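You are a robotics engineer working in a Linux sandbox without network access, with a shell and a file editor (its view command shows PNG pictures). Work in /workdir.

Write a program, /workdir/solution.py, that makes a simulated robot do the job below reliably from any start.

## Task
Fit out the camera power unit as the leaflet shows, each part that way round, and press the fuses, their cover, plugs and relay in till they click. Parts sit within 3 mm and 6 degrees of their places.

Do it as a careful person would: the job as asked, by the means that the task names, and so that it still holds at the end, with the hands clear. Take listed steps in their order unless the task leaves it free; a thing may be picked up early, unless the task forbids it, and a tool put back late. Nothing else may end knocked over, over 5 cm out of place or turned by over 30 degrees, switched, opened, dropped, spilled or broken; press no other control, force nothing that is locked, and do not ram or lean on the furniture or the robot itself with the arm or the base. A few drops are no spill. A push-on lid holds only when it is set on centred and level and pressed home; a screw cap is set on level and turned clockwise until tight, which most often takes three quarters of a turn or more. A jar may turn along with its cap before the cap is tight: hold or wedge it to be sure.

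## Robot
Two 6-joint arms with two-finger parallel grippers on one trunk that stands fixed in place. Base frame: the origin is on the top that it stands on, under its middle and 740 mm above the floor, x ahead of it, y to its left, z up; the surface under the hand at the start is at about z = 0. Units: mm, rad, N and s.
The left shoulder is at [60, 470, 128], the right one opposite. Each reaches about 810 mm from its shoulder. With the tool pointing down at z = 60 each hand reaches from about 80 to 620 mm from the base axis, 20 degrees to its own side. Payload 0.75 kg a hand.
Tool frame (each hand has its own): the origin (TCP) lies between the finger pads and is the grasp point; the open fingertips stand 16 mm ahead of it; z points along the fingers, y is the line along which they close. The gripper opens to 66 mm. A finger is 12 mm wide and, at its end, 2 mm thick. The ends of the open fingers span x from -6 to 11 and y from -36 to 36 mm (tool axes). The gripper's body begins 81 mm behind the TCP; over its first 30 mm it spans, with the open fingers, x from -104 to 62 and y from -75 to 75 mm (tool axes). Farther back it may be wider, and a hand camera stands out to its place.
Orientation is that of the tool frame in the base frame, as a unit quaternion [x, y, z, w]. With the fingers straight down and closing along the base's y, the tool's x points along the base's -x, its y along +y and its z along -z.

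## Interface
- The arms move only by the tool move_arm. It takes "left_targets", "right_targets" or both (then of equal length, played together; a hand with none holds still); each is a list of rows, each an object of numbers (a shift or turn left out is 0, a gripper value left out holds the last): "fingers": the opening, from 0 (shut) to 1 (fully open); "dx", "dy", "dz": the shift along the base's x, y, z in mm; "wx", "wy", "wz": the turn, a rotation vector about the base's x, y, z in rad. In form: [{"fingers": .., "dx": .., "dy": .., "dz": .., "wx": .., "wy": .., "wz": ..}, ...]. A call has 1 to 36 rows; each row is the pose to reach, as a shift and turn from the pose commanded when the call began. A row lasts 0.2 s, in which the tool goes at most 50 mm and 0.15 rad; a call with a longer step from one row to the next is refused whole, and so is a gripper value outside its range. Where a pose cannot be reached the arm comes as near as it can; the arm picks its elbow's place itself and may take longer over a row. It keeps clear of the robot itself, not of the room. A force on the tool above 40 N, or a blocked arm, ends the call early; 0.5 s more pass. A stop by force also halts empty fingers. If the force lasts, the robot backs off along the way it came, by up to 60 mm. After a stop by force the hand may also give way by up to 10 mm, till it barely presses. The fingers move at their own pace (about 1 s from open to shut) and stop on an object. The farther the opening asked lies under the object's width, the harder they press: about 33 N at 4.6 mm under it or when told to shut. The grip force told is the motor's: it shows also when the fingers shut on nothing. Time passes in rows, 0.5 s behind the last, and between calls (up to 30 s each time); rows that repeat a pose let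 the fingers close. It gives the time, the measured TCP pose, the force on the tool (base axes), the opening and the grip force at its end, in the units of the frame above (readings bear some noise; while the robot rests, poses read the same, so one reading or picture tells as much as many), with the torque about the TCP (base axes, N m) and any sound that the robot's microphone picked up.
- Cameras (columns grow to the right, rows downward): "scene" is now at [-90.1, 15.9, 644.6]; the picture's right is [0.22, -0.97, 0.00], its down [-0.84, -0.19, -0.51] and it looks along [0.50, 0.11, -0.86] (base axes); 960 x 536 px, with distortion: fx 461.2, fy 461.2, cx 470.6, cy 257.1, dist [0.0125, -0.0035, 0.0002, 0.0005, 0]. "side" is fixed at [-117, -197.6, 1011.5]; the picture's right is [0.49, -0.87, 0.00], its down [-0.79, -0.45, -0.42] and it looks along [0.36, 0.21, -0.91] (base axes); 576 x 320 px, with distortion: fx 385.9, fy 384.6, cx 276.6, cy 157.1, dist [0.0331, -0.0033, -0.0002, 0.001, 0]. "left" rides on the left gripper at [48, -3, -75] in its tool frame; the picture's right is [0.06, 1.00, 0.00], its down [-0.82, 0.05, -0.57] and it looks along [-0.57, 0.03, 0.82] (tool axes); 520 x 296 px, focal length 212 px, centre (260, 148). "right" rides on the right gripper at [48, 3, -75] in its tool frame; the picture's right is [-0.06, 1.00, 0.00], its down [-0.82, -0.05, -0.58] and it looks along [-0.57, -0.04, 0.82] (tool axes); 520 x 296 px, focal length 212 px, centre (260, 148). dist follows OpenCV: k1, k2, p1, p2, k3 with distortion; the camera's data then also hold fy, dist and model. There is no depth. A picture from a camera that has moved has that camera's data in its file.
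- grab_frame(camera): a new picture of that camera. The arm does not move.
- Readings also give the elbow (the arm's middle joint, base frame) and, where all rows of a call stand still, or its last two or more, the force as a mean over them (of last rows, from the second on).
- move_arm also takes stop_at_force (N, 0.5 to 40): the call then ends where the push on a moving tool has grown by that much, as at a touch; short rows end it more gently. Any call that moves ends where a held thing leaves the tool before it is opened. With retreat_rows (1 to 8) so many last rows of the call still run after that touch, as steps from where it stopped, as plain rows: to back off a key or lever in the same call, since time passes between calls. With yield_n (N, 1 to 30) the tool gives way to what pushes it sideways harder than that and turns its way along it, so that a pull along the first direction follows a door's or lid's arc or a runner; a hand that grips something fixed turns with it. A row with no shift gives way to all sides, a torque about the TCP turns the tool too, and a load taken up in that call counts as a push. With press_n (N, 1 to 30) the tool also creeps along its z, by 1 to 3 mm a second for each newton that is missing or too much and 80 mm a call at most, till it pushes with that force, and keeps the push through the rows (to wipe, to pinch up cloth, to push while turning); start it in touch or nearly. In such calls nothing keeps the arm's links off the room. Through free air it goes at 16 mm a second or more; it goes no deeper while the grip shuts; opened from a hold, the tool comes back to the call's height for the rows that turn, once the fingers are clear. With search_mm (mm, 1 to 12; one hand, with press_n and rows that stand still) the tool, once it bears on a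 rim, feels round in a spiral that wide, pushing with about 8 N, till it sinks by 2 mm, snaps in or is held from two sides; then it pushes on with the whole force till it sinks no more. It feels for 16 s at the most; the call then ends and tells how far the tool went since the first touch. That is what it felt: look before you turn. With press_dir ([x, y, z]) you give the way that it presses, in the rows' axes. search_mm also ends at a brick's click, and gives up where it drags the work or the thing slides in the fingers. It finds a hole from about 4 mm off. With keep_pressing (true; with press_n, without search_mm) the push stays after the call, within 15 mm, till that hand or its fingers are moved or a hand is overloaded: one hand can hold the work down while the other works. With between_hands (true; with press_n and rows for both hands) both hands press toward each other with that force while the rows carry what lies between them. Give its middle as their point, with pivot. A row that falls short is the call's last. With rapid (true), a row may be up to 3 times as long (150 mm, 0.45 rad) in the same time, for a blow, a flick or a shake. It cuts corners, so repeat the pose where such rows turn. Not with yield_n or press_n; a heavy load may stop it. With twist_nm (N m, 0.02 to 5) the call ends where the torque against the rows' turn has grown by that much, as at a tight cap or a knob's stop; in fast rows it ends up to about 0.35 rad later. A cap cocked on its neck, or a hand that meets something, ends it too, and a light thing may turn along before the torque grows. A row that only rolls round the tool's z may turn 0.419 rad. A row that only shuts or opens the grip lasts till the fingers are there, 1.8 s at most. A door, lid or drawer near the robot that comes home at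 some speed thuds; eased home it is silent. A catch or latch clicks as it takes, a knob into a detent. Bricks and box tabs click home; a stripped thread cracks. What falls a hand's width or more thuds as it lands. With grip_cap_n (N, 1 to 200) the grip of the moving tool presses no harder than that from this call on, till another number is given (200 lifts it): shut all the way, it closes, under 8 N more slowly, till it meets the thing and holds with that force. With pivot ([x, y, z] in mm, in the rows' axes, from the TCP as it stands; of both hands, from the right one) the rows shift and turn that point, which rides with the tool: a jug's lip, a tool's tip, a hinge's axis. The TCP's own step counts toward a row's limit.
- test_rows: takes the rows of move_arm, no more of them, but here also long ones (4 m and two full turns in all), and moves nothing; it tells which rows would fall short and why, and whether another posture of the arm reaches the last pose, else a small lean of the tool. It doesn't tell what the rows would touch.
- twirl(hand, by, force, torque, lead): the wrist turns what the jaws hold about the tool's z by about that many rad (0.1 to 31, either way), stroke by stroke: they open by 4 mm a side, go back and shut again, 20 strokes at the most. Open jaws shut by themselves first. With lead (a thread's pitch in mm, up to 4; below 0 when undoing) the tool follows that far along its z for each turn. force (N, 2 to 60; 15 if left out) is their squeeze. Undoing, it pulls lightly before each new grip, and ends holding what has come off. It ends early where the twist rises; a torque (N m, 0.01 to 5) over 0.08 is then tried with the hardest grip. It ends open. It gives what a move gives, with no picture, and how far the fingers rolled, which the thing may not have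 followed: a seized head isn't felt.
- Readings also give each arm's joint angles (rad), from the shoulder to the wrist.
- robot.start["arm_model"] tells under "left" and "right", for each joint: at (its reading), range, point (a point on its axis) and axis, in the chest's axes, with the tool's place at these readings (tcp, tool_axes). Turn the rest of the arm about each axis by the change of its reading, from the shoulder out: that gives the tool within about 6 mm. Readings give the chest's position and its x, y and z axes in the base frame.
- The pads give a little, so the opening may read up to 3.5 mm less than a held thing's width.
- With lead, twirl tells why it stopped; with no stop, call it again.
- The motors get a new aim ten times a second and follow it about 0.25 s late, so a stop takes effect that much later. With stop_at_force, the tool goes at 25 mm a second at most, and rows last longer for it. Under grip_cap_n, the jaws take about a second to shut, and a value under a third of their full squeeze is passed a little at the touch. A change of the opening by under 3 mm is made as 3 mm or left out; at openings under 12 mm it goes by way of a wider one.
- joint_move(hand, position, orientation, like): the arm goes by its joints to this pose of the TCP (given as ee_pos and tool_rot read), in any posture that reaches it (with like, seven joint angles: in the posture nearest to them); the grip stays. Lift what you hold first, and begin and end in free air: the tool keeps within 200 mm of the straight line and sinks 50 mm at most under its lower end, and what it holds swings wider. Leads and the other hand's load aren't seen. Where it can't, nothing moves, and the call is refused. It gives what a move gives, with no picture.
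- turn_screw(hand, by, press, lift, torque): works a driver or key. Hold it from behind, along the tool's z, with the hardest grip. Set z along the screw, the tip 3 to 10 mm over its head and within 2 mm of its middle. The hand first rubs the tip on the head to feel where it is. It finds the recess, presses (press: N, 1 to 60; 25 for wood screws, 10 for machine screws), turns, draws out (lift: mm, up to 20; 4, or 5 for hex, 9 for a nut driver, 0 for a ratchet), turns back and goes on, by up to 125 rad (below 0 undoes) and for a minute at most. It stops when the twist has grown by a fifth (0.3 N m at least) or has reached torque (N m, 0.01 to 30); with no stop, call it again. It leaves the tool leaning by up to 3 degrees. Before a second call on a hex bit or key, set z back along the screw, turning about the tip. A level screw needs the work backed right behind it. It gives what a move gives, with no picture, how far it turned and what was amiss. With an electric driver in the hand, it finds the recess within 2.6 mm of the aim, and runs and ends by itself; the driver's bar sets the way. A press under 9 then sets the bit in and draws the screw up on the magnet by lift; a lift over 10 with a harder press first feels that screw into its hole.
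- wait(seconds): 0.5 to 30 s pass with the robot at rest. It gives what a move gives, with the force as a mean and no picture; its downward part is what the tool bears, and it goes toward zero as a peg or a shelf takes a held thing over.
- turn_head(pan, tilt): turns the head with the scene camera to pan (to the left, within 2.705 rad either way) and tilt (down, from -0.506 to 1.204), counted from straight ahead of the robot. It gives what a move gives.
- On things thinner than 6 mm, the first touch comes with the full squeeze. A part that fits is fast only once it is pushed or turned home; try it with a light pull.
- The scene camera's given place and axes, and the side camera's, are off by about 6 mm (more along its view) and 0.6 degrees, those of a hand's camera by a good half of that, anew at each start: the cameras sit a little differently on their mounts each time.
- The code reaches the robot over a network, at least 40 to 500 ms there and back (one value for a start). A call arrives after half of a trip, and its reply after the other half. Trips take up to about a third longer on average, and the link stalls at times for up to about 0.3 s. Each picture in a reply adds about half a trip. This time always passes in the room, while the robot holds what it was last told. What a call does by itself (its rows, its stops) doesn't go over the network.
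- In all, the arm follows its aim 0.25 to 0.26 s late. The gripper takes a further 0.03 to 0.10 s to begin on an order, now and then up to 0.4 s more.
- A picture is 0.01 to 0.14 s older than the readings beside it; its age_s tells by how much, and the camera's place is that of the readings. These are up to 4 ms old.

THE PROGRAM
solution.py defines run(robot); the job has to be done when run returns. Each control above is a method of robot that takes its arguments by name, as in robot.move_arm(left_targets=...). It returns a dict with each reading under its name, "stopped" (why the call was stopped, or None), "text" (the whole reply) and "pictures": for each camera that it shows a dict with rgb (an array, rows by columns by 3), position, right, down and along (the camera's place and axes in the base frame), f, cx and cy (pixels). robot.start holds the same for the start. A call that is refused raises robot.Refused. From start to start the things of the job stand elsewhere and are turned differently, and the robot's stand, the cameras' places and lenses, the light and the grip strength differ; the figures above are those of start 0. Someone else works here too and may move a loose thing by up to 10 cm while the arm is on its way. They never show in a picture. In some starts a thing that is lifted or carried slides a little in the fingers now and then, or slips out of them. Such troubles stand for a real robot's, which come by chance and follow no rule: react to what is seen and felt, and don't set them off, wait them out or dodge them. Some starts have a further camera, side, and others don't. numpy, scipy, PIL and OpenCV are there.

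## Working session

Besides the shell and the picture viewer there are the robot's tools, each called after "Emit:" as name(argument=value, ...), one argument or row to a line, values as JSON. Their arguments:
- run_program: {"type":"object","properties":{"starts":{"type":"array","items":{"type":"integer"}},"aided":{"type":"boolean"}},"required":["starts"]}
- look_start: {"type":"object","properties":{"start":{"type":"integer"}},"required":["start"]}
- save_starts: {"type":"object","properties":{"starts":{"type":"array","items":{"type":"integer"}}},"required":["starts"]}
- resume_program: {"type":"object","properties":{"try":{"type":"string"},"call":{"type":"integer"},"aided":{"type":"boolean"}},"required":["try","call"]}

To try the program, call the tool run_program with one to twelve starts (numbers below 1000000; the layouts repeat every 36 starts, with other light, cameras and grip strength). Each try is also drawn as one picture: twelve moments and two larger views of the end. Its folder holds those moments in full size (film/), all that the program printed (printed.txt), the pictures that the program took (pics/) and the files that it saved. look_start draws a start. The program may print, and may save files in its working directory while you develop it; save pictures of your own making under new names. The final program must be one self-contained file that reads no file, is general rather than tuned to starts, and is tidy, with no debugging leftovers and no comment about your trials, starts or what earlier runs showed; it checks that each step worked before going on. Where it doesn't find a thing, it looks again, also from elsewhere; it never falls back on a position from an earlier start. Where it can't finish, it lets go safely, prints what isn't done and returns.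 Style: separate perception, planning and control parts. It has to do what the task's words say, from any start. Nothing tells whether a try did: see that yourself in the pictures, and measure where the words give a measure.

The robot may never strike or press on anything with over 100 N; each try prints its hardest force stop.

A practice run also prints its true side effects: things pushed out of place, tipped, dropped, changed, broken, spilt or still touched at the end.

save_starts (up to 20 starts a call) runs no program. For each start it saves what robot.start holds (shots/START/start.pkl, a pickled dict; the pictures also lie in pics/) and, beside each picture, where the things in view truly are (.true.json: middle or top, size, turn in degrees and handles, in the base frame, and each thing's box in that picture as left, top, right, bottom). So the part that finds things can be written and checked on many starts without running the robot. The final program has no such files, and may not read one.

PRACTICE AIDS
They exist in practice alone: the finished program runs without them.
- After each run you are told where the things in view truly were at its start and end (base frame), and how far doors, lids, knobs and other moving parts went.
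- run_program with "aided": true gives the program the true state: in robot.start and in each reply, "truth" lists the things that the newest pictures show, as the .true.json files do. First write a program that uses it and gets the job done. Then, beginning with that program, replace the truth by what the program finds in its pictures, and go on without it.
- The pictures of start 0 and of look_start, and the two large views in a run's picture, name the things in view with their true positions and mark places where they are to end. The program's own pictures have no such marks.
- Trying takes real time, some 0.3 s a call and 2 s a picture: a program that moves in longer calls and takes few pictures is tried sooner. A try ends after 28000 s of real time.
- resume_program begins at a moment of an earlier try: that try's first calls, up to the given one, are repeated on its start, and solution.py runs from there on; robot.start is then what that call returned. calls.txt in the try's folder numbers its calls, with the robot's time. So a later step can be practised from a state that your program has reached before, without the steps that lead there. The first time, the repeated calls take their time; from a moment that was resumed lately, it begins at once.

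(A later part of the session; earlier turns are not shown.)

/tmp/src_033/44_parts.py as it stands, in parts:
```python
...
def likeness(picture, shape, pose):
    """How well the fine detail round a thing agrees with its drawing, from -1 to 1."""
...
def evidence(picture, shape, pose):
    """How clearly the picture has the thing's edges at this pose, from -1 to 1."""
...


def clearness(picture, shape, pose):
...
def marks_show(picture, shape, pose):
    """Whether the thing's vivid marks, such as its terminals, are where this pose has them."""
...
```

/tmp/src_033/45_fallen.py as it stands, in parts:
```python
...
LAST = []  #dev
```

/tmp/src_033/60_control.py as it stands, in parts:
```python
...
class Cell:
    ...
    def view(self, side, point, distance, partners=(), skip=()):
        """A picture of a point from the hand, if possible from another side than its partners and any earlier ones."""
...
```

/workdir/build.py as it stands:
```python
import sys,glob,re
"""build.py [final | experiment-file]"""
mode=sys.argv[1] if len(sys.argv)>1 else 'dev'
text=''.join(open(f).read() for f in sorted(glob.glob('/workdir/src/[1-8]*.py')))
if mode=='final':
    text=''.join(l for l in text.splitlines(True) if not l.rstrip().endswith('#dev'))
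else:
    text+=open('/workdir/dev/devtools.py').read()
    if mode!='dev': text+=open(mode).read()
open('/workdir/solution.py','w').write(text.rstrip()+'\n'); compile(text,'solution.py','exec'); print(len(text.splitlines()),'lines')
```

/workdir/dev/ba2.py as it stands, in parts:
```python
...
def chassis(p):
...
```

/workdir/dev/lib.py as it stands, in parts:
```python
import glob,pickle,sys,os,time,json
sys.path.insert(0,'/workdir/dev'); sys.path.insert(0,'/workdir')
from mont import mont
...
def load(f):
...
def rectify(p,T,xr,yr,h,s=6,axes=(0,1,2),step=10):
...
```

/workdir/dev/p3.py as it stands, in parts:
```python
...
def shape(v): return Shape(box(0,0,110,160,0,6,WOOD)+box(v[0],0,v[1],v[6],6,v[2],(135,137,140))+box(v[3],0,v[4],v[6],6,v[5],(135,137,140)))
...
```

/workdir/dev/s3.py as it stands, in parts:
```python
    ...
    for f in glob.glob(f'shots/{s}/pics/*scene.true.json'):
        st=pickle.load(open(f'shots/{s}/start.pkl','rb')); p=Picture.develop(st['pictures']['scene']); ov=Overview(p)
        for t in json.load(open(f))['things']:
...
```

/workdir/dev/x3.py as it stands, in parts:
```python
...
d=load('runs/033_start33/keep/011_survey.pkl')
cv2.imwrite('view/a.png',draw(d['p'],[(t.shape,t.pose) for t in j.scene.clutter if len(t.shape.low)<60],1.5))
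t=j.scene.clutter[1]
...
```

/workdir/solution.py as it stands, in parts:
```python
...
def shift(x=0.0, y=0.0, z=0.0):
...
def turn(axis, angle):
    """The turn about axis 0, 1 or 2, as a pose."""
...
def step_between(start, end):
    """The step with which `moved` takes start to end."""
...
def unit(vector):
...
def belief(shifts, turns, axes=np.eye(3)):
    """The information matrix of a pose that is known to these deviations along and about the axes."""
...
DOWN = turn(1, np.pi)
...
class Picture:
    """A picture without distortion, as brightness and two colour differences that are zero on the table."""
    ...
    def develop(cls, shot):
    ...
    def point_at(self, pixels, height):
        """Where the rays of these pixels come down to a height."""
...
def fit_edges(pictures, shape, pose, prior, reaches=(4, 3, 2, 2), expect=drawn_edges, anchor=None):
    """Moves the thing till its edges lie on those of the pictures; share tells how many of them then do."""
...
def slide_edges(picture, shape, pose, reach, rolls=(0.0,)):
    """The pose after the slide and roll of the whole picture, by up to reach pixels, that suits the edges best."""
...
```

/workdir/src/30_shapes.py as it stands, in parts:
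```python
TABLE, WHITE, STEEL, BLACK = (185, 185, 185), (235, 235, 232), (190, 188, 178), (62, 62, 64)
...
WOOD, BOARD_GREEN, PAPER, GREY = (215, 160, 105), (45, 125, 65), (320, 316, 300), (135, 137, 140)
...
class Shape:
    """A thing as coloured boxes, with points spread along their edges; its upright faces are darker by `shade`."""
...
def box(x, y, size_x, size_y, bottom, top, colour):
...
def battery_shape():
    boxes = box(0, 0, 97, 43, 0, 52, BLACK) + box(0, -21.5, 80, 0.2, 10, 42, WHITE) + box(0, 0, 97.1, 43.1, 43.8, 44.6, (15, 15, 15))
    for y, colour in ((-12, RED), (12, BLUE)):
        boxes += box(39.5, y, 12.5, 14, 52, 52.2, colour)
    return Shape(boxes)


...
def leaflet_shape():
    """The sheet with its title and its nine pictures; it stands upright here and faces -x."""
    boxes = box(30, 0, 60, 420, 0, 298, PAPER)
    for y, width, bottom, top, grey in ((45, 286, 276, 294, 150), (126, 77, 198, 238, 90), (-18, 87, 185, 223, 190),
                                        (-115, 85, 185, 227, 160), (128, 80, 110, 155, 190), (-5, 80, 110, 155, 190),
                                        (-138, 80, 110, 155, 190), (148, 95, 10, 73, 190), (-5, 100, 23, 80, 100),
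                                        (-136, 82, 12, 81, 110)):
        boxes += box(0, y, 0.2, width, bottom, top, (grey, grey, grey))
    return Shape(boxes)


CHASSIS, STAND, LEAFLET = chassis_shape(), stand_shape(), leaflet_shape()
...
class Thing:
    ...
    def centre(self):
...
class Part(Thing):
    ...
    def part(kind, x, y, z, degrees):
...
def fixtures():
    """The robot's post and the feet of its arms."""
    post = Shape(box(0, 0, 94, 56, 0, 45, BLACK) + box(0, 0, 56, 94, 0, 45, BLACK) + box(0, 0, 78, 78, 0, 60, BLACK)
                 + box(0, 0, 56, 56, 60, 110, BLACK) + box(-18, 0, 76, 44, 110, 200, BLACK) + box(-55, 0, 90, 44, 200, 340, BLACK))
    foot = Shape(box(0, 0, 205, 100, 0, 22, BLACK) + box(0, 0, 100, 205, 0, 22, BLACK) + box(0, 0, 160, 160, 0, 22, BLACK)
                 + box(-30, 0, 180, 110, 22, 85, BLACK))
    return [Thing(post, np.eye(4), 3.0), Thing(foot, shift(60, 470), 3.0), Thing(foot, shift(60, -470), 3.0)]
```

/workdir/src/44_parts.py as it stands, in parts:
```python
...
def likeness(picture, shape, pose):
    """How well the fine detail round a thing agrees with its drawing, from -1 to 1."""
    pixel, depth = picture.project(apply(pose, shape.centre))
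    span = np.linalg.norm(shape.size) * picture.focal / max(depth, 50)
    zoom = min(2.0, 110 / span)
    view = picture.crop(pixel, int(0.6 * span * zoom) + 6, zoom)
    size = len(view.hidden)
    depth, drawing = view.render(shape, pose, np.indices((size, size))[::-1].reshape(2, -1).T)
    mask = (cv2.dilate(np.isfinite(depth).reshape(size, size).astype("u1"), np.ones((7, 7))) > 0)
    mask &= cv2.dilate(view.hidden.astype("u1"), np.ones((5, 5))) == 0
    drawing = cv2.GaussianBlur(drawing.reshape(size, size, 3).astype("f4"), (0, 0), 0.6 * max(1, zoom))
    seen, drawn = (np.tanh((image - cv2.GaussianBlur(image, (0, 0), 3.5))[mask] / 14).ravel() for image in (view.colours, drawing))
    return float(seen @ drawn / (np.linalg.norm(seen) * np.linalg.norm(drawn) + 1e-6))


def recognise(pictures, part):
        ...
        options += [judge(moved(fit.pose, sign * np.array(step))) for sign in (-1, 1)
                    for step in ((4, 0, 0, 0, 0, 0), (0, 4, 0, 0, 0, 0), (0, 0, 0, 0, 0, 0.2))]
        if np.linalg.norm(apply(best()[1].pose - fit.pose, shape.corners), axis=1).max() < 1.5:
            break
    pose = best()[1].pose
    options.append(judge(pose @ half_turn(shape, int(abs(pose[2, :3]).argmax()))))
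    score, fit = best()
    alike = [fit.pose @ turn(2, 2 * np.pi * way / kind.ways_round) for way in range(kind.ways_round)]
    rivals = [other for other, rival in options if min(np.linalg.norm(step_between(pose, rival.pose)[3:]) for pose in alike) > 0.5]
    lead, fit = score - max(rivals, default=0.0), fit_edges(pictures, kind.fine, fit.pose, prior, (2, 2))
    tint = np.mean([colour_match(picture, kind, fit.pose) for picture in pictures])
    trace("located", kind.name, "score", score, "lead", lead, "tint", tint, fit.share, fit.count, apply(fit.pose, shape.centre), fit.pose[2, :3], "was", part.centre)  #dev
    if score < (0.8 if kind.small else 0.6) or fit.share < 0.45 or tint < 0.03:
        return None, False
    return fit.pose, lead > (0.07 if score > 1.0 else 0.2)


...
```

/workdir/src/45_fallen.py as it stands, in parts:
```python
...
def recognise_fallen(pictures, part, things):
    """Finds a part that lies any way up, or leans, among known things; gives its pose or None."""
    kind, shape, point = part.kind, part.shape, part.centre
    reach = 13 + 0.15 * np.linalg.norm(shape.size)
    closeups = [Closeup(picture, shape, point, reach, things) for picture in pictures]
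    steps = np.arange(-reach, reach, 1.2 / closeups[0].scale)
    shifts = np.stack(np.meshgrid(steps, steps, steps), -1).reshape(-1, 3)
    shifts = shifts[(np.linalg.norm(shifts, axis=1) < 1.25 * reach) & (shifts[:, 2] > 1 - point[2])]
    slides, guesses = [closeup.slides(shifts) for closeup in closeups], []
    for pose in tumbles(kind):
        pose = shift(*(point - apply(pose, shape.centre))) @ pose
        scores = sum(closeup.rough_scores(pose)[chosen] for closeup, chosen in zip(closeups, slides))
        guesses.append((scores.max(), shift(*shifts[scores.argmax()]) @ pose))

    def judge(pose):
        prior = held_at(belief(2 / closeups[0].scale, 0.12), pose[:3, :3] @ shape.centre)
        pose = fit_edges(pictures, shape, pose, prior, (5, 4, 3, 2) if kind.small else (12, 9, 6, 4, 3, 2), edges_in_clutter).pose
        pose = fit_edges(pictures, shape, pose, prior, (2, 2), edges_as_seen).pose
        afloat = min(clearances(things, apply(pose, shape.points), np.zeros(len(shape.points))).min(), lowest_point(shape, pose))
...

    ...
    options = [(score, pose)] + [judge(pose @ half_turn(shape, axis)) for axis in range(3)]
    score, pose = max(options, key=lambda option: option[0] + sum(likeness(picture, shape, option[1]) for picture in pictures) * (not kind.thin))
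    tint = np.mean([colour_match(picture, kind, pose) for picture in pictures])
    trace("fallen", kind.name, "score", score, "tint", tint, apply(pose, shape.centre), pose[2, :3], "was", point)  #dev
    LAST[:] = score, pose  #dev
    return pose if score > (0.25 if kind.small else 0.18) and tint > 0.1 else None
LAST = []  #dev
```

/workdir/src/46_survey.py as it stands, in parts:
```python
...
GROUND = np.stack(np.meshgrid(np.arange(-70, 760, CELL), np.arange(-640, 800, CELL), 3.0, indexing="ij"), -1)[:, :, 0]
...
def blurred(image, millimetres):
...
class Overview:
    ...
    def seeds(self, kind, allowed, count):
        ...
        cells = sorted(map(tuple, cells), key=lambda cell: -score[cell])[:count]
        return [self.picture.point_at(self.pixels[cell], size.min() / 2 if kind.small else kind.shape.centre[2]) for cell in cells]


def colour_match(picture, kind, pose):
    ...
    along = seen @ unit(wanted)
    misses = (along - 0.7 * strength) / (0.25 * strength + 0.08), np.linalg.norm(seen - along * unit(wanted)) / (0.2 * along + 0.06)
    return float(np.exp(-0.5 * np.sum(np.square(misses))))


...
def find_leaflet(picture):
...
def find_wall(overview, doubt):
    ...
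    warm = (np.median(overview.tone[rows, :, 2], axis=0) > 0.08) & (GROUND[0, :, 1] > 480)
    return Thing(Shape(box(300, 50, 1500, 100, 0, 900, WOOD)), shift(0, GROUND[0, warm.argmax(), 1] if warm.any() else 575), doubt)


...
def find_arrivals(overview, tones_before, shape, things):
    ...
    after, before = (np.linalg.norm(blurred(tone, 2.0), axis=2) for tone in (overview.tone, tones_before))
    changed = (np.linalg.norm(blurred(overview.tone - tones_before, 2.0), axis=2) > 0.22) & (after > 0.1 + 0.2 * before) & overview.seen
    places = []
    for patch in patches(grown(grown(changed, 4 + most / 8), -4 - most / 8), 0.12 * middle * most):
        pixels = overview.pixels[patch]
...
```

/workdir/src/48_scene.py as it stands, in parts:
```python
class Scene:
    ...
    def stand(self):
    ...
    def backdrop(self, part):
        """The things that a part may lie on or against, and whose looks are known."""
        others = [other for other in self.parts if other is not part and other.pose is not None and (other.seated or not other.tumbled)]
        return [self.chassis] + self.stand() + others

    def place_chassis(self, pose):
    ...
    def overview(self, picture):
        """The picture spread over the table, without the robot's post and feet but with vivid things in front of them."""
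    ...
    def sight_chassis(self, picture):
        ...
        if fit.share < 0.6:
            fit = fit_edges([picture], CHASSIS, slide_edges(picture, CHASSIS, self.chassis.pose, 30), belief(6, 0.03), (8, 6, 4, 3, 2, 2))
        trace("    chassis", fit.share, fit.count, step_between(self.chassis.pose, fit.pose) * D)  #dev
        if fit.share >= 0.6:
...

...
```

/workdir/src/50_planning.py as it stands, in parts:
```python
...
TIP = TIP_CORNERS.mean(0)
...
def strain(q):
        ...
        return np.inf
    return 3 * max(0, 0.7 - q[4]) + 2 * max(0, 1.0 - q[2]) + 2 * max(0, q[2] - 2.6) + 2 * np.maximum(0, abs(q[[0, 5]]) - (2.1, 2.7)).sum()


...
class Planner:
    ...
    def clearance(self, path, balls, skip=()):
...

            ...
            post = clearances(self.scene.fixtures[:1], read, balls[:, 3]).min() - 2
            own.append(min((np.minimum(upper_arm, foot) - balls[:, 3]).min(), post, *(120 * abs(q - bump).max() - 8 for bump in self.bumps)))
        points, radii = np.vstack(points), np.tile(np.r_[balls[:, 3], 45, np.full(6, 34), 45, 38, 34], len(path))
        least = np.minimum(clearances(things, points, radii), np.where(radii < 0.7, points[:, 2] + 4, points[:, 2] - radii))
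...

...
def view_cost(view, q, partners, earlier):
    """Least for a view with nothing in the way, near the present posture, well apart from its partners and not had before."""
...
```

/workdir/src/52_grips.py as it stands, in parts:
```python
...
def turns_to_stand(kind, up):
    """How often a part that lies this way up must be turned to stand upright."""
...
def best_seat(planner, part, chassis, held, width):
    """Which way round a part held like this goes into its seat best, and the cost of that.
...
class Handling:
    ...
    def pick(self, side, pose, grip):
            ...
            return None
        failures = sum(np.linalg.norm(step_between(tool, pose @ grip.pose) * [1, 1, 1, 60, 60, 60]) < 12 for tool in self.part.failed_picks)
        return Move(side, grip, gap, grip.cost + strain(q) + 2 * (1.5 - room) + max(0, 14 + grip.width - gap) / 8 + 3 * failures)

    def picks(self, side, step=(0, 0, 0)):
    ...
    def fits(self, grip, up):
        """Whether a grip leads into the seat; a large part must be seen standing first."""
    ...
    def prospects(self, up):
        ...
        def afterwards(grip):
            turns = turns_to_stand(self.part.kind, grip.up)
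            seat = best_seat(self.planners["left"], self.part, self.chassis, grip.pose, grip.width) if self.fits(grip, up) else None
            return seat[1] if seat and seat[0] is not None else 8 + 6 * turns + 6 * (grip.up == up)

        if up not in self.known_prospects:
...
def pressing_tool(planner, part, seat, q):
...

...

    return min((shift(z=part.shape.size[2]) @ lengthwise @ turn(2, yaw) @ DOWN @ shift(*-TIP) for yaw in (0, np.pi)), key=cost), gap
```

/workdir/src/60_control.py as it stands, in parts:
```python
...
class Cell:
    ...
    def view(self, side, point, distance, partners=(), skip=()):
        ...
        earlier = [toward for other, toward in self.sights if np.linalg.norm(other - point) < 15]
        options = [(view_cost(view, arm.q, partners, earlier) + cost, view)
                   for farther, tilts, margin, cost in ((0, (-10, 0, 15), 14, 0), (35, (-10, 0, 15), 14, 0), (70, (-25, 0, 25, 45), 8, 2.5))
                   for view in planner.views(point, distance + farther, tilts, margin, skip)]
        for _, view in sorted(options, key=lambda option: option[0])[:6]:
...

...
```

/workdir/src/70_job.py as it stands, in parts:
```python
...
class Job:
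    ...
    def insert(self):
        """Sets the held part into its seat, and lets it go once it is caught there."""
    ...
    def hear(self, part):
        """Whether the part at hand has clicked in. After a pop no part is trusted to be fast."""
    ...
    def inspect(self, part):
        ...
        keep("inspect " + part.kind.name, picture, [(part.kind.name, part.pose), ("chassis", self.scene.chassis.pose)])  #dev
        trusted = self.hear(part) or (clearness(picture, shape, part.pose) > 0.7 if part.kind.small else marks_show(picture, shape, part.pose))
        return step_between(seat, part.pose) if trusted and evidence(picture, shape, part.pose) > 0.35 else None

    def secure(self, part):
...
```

```bash
cd /workdir; python3 - <<'E'
import sys
sys.path.insert(0,'dev'); from ed import sub
sub('30_shapes.py','''    boxes = box(0, 0, 97, 43, 0, 52, BLACK) + box(0, -21.5, 80, 0.2, 10, 42, WHITE) + box(0, 0, 97.1, 43.1, 43.8, 44.6, (15, 15, 15))
''','''    boxes = box(0, 0, 97, 43, 0, 52, BLACK) + box(0, -21.5, 80, 0.2, 10, 42, WHITE)
    boxes += box(0, 0, 97.1, 43.1, 43.8, 44.6, (15, 15, 15))
''')
sub('30_shapes.py','''                 + box(0, 0, 56, 56, 60, 110, BLACK) + box(-18, 0, 76, 44, 110, 200, BLACK) + box(-55, 0, 90, 44, 200, 340, BLACK))
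''','''                 + box(0, 0, 56, 56, 60, 110, BLACK) + box(-18, 0, 76, 44, 110, 200, BLACK)
                 + box(-55, 0, 90, 44, 200, 340, BLACK))
''')
sub('44_parts.py','''    seen, drawn = (np.tanh((image - cv2.GaussianBlur(image, (0, 0), 3.5))[mask] / 14).ravel() for image in (view.colours, drawing))
''','''    seen, drawn = (np.tanh((image - cv2.GaussianBlur(image, (0, 0), 3.5))[mask] / 14).ravel()
                   for image in (view.colours, drawing))
''')
sub('44_parts.py','''    rivals = [other for other, rival in options if min(np.linalg.norm(step_between(pose, rival.pose)[3:]) for pose in alike) > 0.5]
''','''    rivals = [other for other, rival in options
              if min(np.linalg.norm(step_between(pose, rival.pose)[3:]) for pose in alike) > 0.5]
''')
sub('45_fallen.py','''    score, pose = max(options, key=lambda option: option[0] + sum(likeness(picture, shape, option[1]) for picture in pictures) * (not kind.thin))
''','''    details = [0 if kind.thin else sum(likeness(picture, shape, pose) for picture in pictures) for _, pose in options]
    score, pose = options[int(np.argmax(np.add(details, [score for score, _ in options])))]
''')
sub('45_fallen.py','''    LAST[:] = score, pose  #dev
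''','')
sub('45_fallen.py','''LAST = []  #dev
''','')
sub('46_survey.py','''        return [self.picture.point_at(self.pixels[cell], size.min() / 2 if kind.small else kind.shape.centre[2]) for cell in cells]
''','''        height = size.min() / 2 if kind.small else kind.shape.centre[2]
        return [self.picture.point_at(self.pixels[cell], height) for cell in cells]
''')
sub('46_survey.py','''    misses = (along - 0.7 * strength) / (0.25 * strength + 0.08), np.linalg.norm(seen - along * unit(wanted)) / (0.2 * along + 0.06)
''','''    across = np.linalg.norm(seen - along * unit(wanted))
    misses = (along - 0.7 * strength) / (0.25 * strength + 0.08), across / (0.2 * along + 0.06)
''')
sub('46_survey.py','''    return Thing(Shape(box(300, 50, 1500, 100, 0, 900, WOOD)), shift(0, GROUND[0, warm.argmax(), 1] if warm.any() else 575), doubt)
''','''    edge = GROUND[0, warm.argmax(), 1] if warm.any() else 575
    return Thing(Shape(box(300, 50, 1500, 100, 0, 900, WOOD)), shift(0, edge), doubt)
''')
sub('46_survey.py','''    changed = (np.linalg.norm(blurred(overview.tone - tones_before, 2.0), axis=2) > 0.22) & (after > 0.1 + 0.2 * before) & overview.seen
    places = []
''','''    change = np.linalg.norm(blurred(overview.tone - tones_before, 2.0), axis=2)
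    changed, places = (change > 0.22) & (after > 0.1 + 0.2 * before) & overview.seen, []
''')
sub('48_scene.py','''        others = [other for other in self.parts if other is not part and other.pose is not None and (other.seated or not other.tumbled)]
        return [self.chassis] + self.stand() + others
''','''        others = [other for other in self.parts if other is not part and other.pose is not None]
        return [self.chassis] + self.stand() + [other for other in others if other.seated or not other.tumbled]
''')
sub('48_scene.py','''            fit = fit_edges([picture], CHASSIS, slide_edges(picture, CHASSIS, self.chassis.pose, 30), belief(6, 0.03), (8, 6, 4, 3, 2, 2))
''','''            start = slide_edges(picture, CHASSIS, self.chassis.pose, 30)
            fit = fit_edges([picture], CHASSIS, start, belief(6, 0.03), (8, 6, 4, 3, 2, 2))
''')
sub('50_planning.py','''    return 3 * max(0, 0.7 - q[4]) + 2 * max(0, 1.0 - q[2]) + 2 * max(0, q[2] - 2.6) + 2 * np.maximum(0, abs(q[[0, 5]]) - (2.1, 2.7)).sum()
''','''    excesses = 0.7 - q[4], 1.0 - q[2], q[2] - 2.6, abs(q[0]) - 2.1, abs(q[5]) - 2.7
    return np.maximum(0, excesses) @ (3, 2, 2, 2, 2)
''')
sub('50_planning.py','''            own.append(min((np.minimum(upper_arm, foot) - balls[:, 3]).min(), post, *(120 * abs(q - bump).max() - 8 for bump in self.bumps)))
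''','''            bumps = [120 * abs(q - bump).max() - 8 for bump in self.bumps]
            own.append(min((np.minimum(upper_arm, foot) - balls[:, 3]).min(), post, *bumps))
''')
sub('52_grips.py','''        failures = sum(np.linalg.norm(step_between(tool, pose @ grip.pose) * [1, 1, 1, 60, 60, 60]) < 12 for tool in self.part.failed_picks)
''','''        failures = sum(np.linalg.norm(step_between(tool, pose @ grip.pose) * [1, 1, 1, 60, 60, 60]) < 12
                       for tool in self.part.failed_picks)
''')
sub('52_grips.py','''            turns = turns_to_stand(self.part.kind, grip.up)
            seat = best_seat(self.planners["left"], self.part, self.chassis, grip.pose, grip.width) if self.fits(grip, up) else None
            return seat[1] if seat and seat[0] is not None else 8 + 6 * turns + 6 * (grip.up == up)
''','''            if self.fits(grip, up):
                way, cost = best_seat(self.planners["left"], self.part, self.chassis, grip.pose, grip.width)
                if way is not None:
                    return cost
            return 8 + 6 * turns_to_stand(self.part.kind, grip.up) + 6 * (grip.up == up)
''')
sub('52_grips.py','''    return min((shift(z=part.shape.size[2]) @ lengthwise @ turn(2, yaw) @ DOWN @ shift(*-TIP) for yaw in (0, np.pi)), key=cost), gap
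''','''    tools = [shift(z=part.shape.size[2]) @ lengthwise @ turn(2, yaw) @ DOWN @ shift(*-TIP) for yaw in (0, np.pi)]
    return min(tools, key=cost), gap
''')
sub('60_control.py','''        options = [(view_cost(view, arm.q, partners, earlier) + cost, view)
                   for farther, tilts, margin, cost in ((0, (-10, 0, 15), 14, 0), (35, (-10, 0, 15), 14, 0), (70, (-25, 0, 25, 45), 8, 2.5))
''','''        rings = (0, (-10, 0, 15), 14, 0), (35, (-10, 0, 15), 14, 0), (70, (-25, 0, 25, 45), 8, 2.5)
        options = [(view_cost(view, arm.q, partners, earlier) + cost, view) for farther, tilts, margin, cost in rings
''')
sub('70_job.py','''        trusted = self.hear(part) or (clearness(picture, shape, part.pose) > 0.7 if part.kind.small else marks_show(picture, shape, part.pose))
        return step_between(seat, part.pose) if trusted and evidence(picture, shape, part.pose) > 0.35 else None
''','''        plain = clearness(picture, shape, part.pose) > 0.7 if part.kind.small else marks_show(picture, shape, part.pose)
        shows = (plain or self.hear(part)) and evidence(picture, shape, part.pose) > 0.35
        return step_between(seat, part.pose) if shows else None
''')
E
python3 build.py final; awk '{ if (length($0)>130) print FNR": "$0 }' solution.py
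cat > dev/lf.py <<'E'
import sys; sys.path.insert(0,'/workdir/dev')
exec(open('/workdir/dev/lib.py').read())
ims=[]
for s in range(36):
    st=pickle.load(open(f'shots/{s}/start.pkl','rb')); p=Picture.develop(st['pictures']['scene'])
    lf=find_leaflet(p)
    if not lf: print(s,'none'); continue
    a=rectify(p,lf[0].pose@np.diag([1,-1,1,1]),(-215,215),(0,300),0,s=0.6,axes=(1,2,0),step=0); cv2.putText(a,str(s),(2,12),0,.45,(255,0,255)); ims.append(a)
while len(ims)%6: ims.append(ims[0]*0)
cv2.imwrite('view/a.png',np.vstack([np.hstack(ims[i:i+6]) for i in range(0,len(ims),6)]))
E
OMP_NUM_THREADS=1 python3 dev/lf.py
```

```text
2589 lines
0 none
1 none
3 none
6 none
7 none
9 none
10 none
11 none
12 none
13 none
15 none
16 none
17 none
18 none
19 none
20 none
21 none
22 none
24 none
25 none
26 none
27 none
29 none
32 none
34 none
35 none
```

View /workdir/view/a.png

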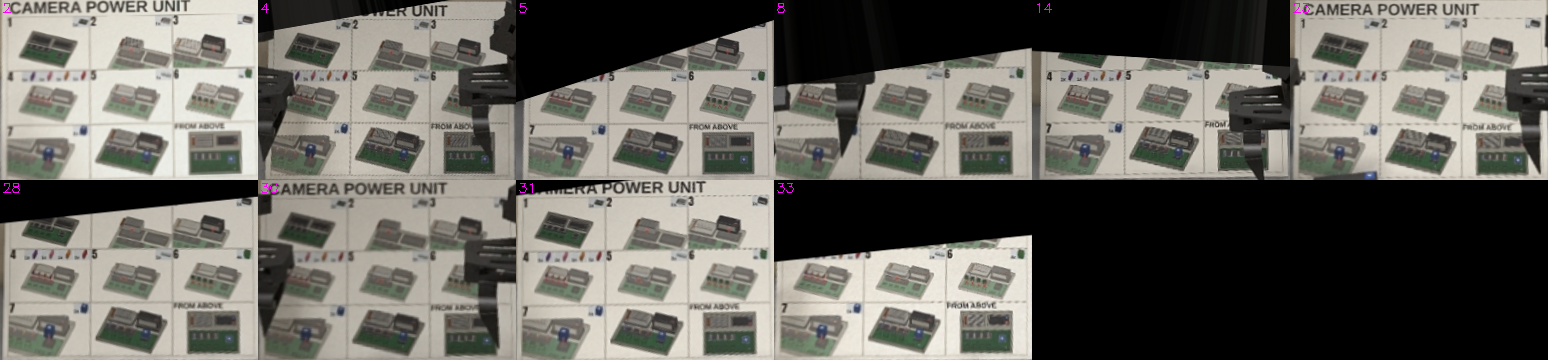

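```bash
cd /workdir; cat > dev/lf.py <<'E'
import sys; sys.path.insert(0,'/workdir/dev')
exec(open('/workdir/dev/lib.py').read())
ims=[]; by={}
for f in sorted(glob.glob('runs/*/keep/001_survey.pkl')):
    by[int(f.split('start')[1].split('/')[0])%36]=f
print('missing',[s for s in range(36) if s not in by])
for s in sorted(by):
    p=load(by[s])['p']
    lf=find_leaflet(p)
    if not lf: print(s,'none'); continue
    T=lf[0].pose@np.diag([1,-1,1,1])
    a=rectify(p,T,(85,190),(5,85),0,s=1.6,axes=(1,2,0),step=0); b=rectify(p,T,(-190,-85),(150,185),0,s=1.6,axes=(1,2,0),step=0)
    a=np.vstack([b,a]); cv2.putText(a,str(s),(2,12),0,.45,(255,0,255)); ims.append(a)
while len(ims)%9: ims.append(ims[0]*0)
cv2.imwrite('view/a.png',np.vstack([np.hstack(ims[i:i+9]) for i in range(0,len(ims),9)]))
E
OMP_NUM_THREADS=1 python3 dev/lf.py
```

```text
missing []
```

View /workdir/view/a.png

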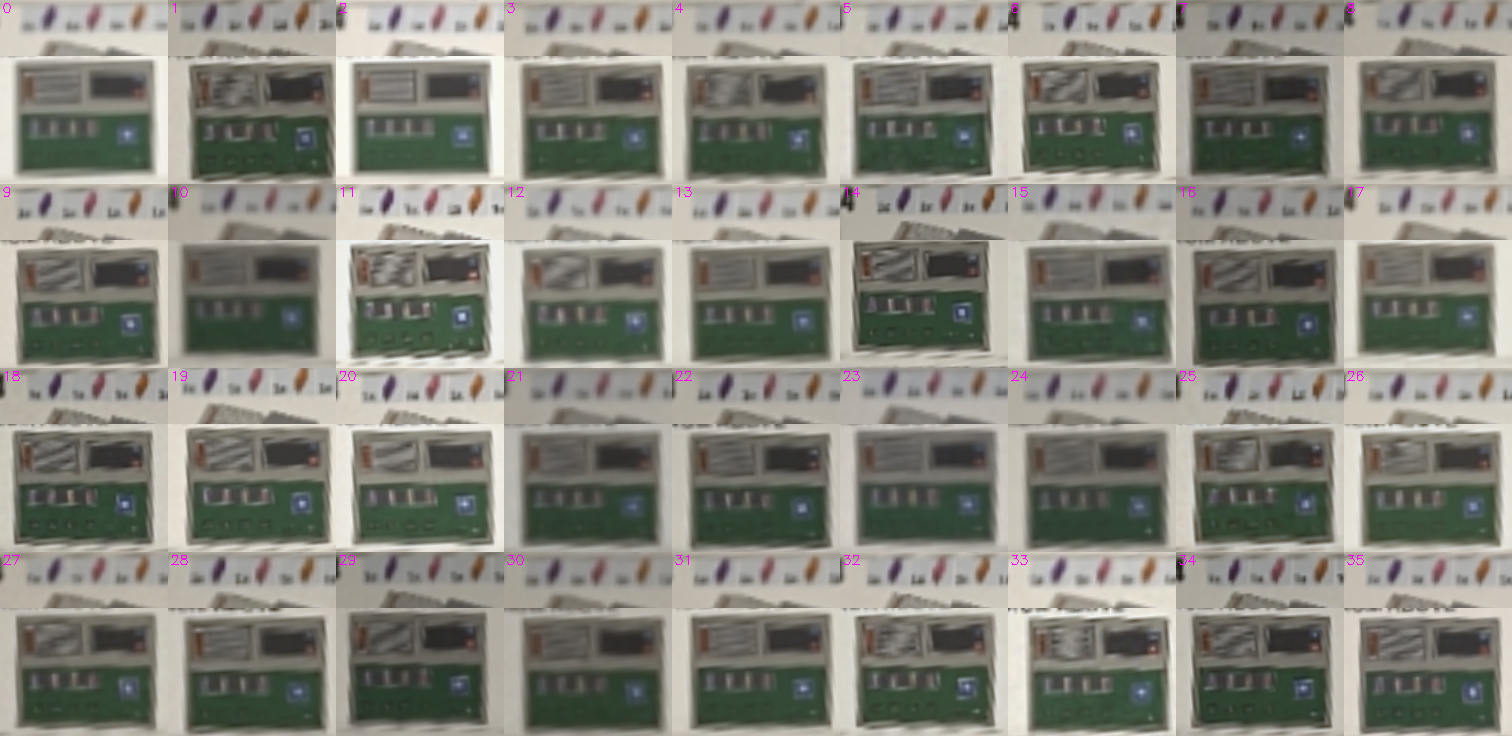

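```bash
cd /workdir; python3 build.py dev; rm -rf /tmp/src_035; cp -r src /tmp/src_035; df -h /workdir | tail -1
```

```text
2697 lines
/dev/vda        252G   29G   54G  35% /
```

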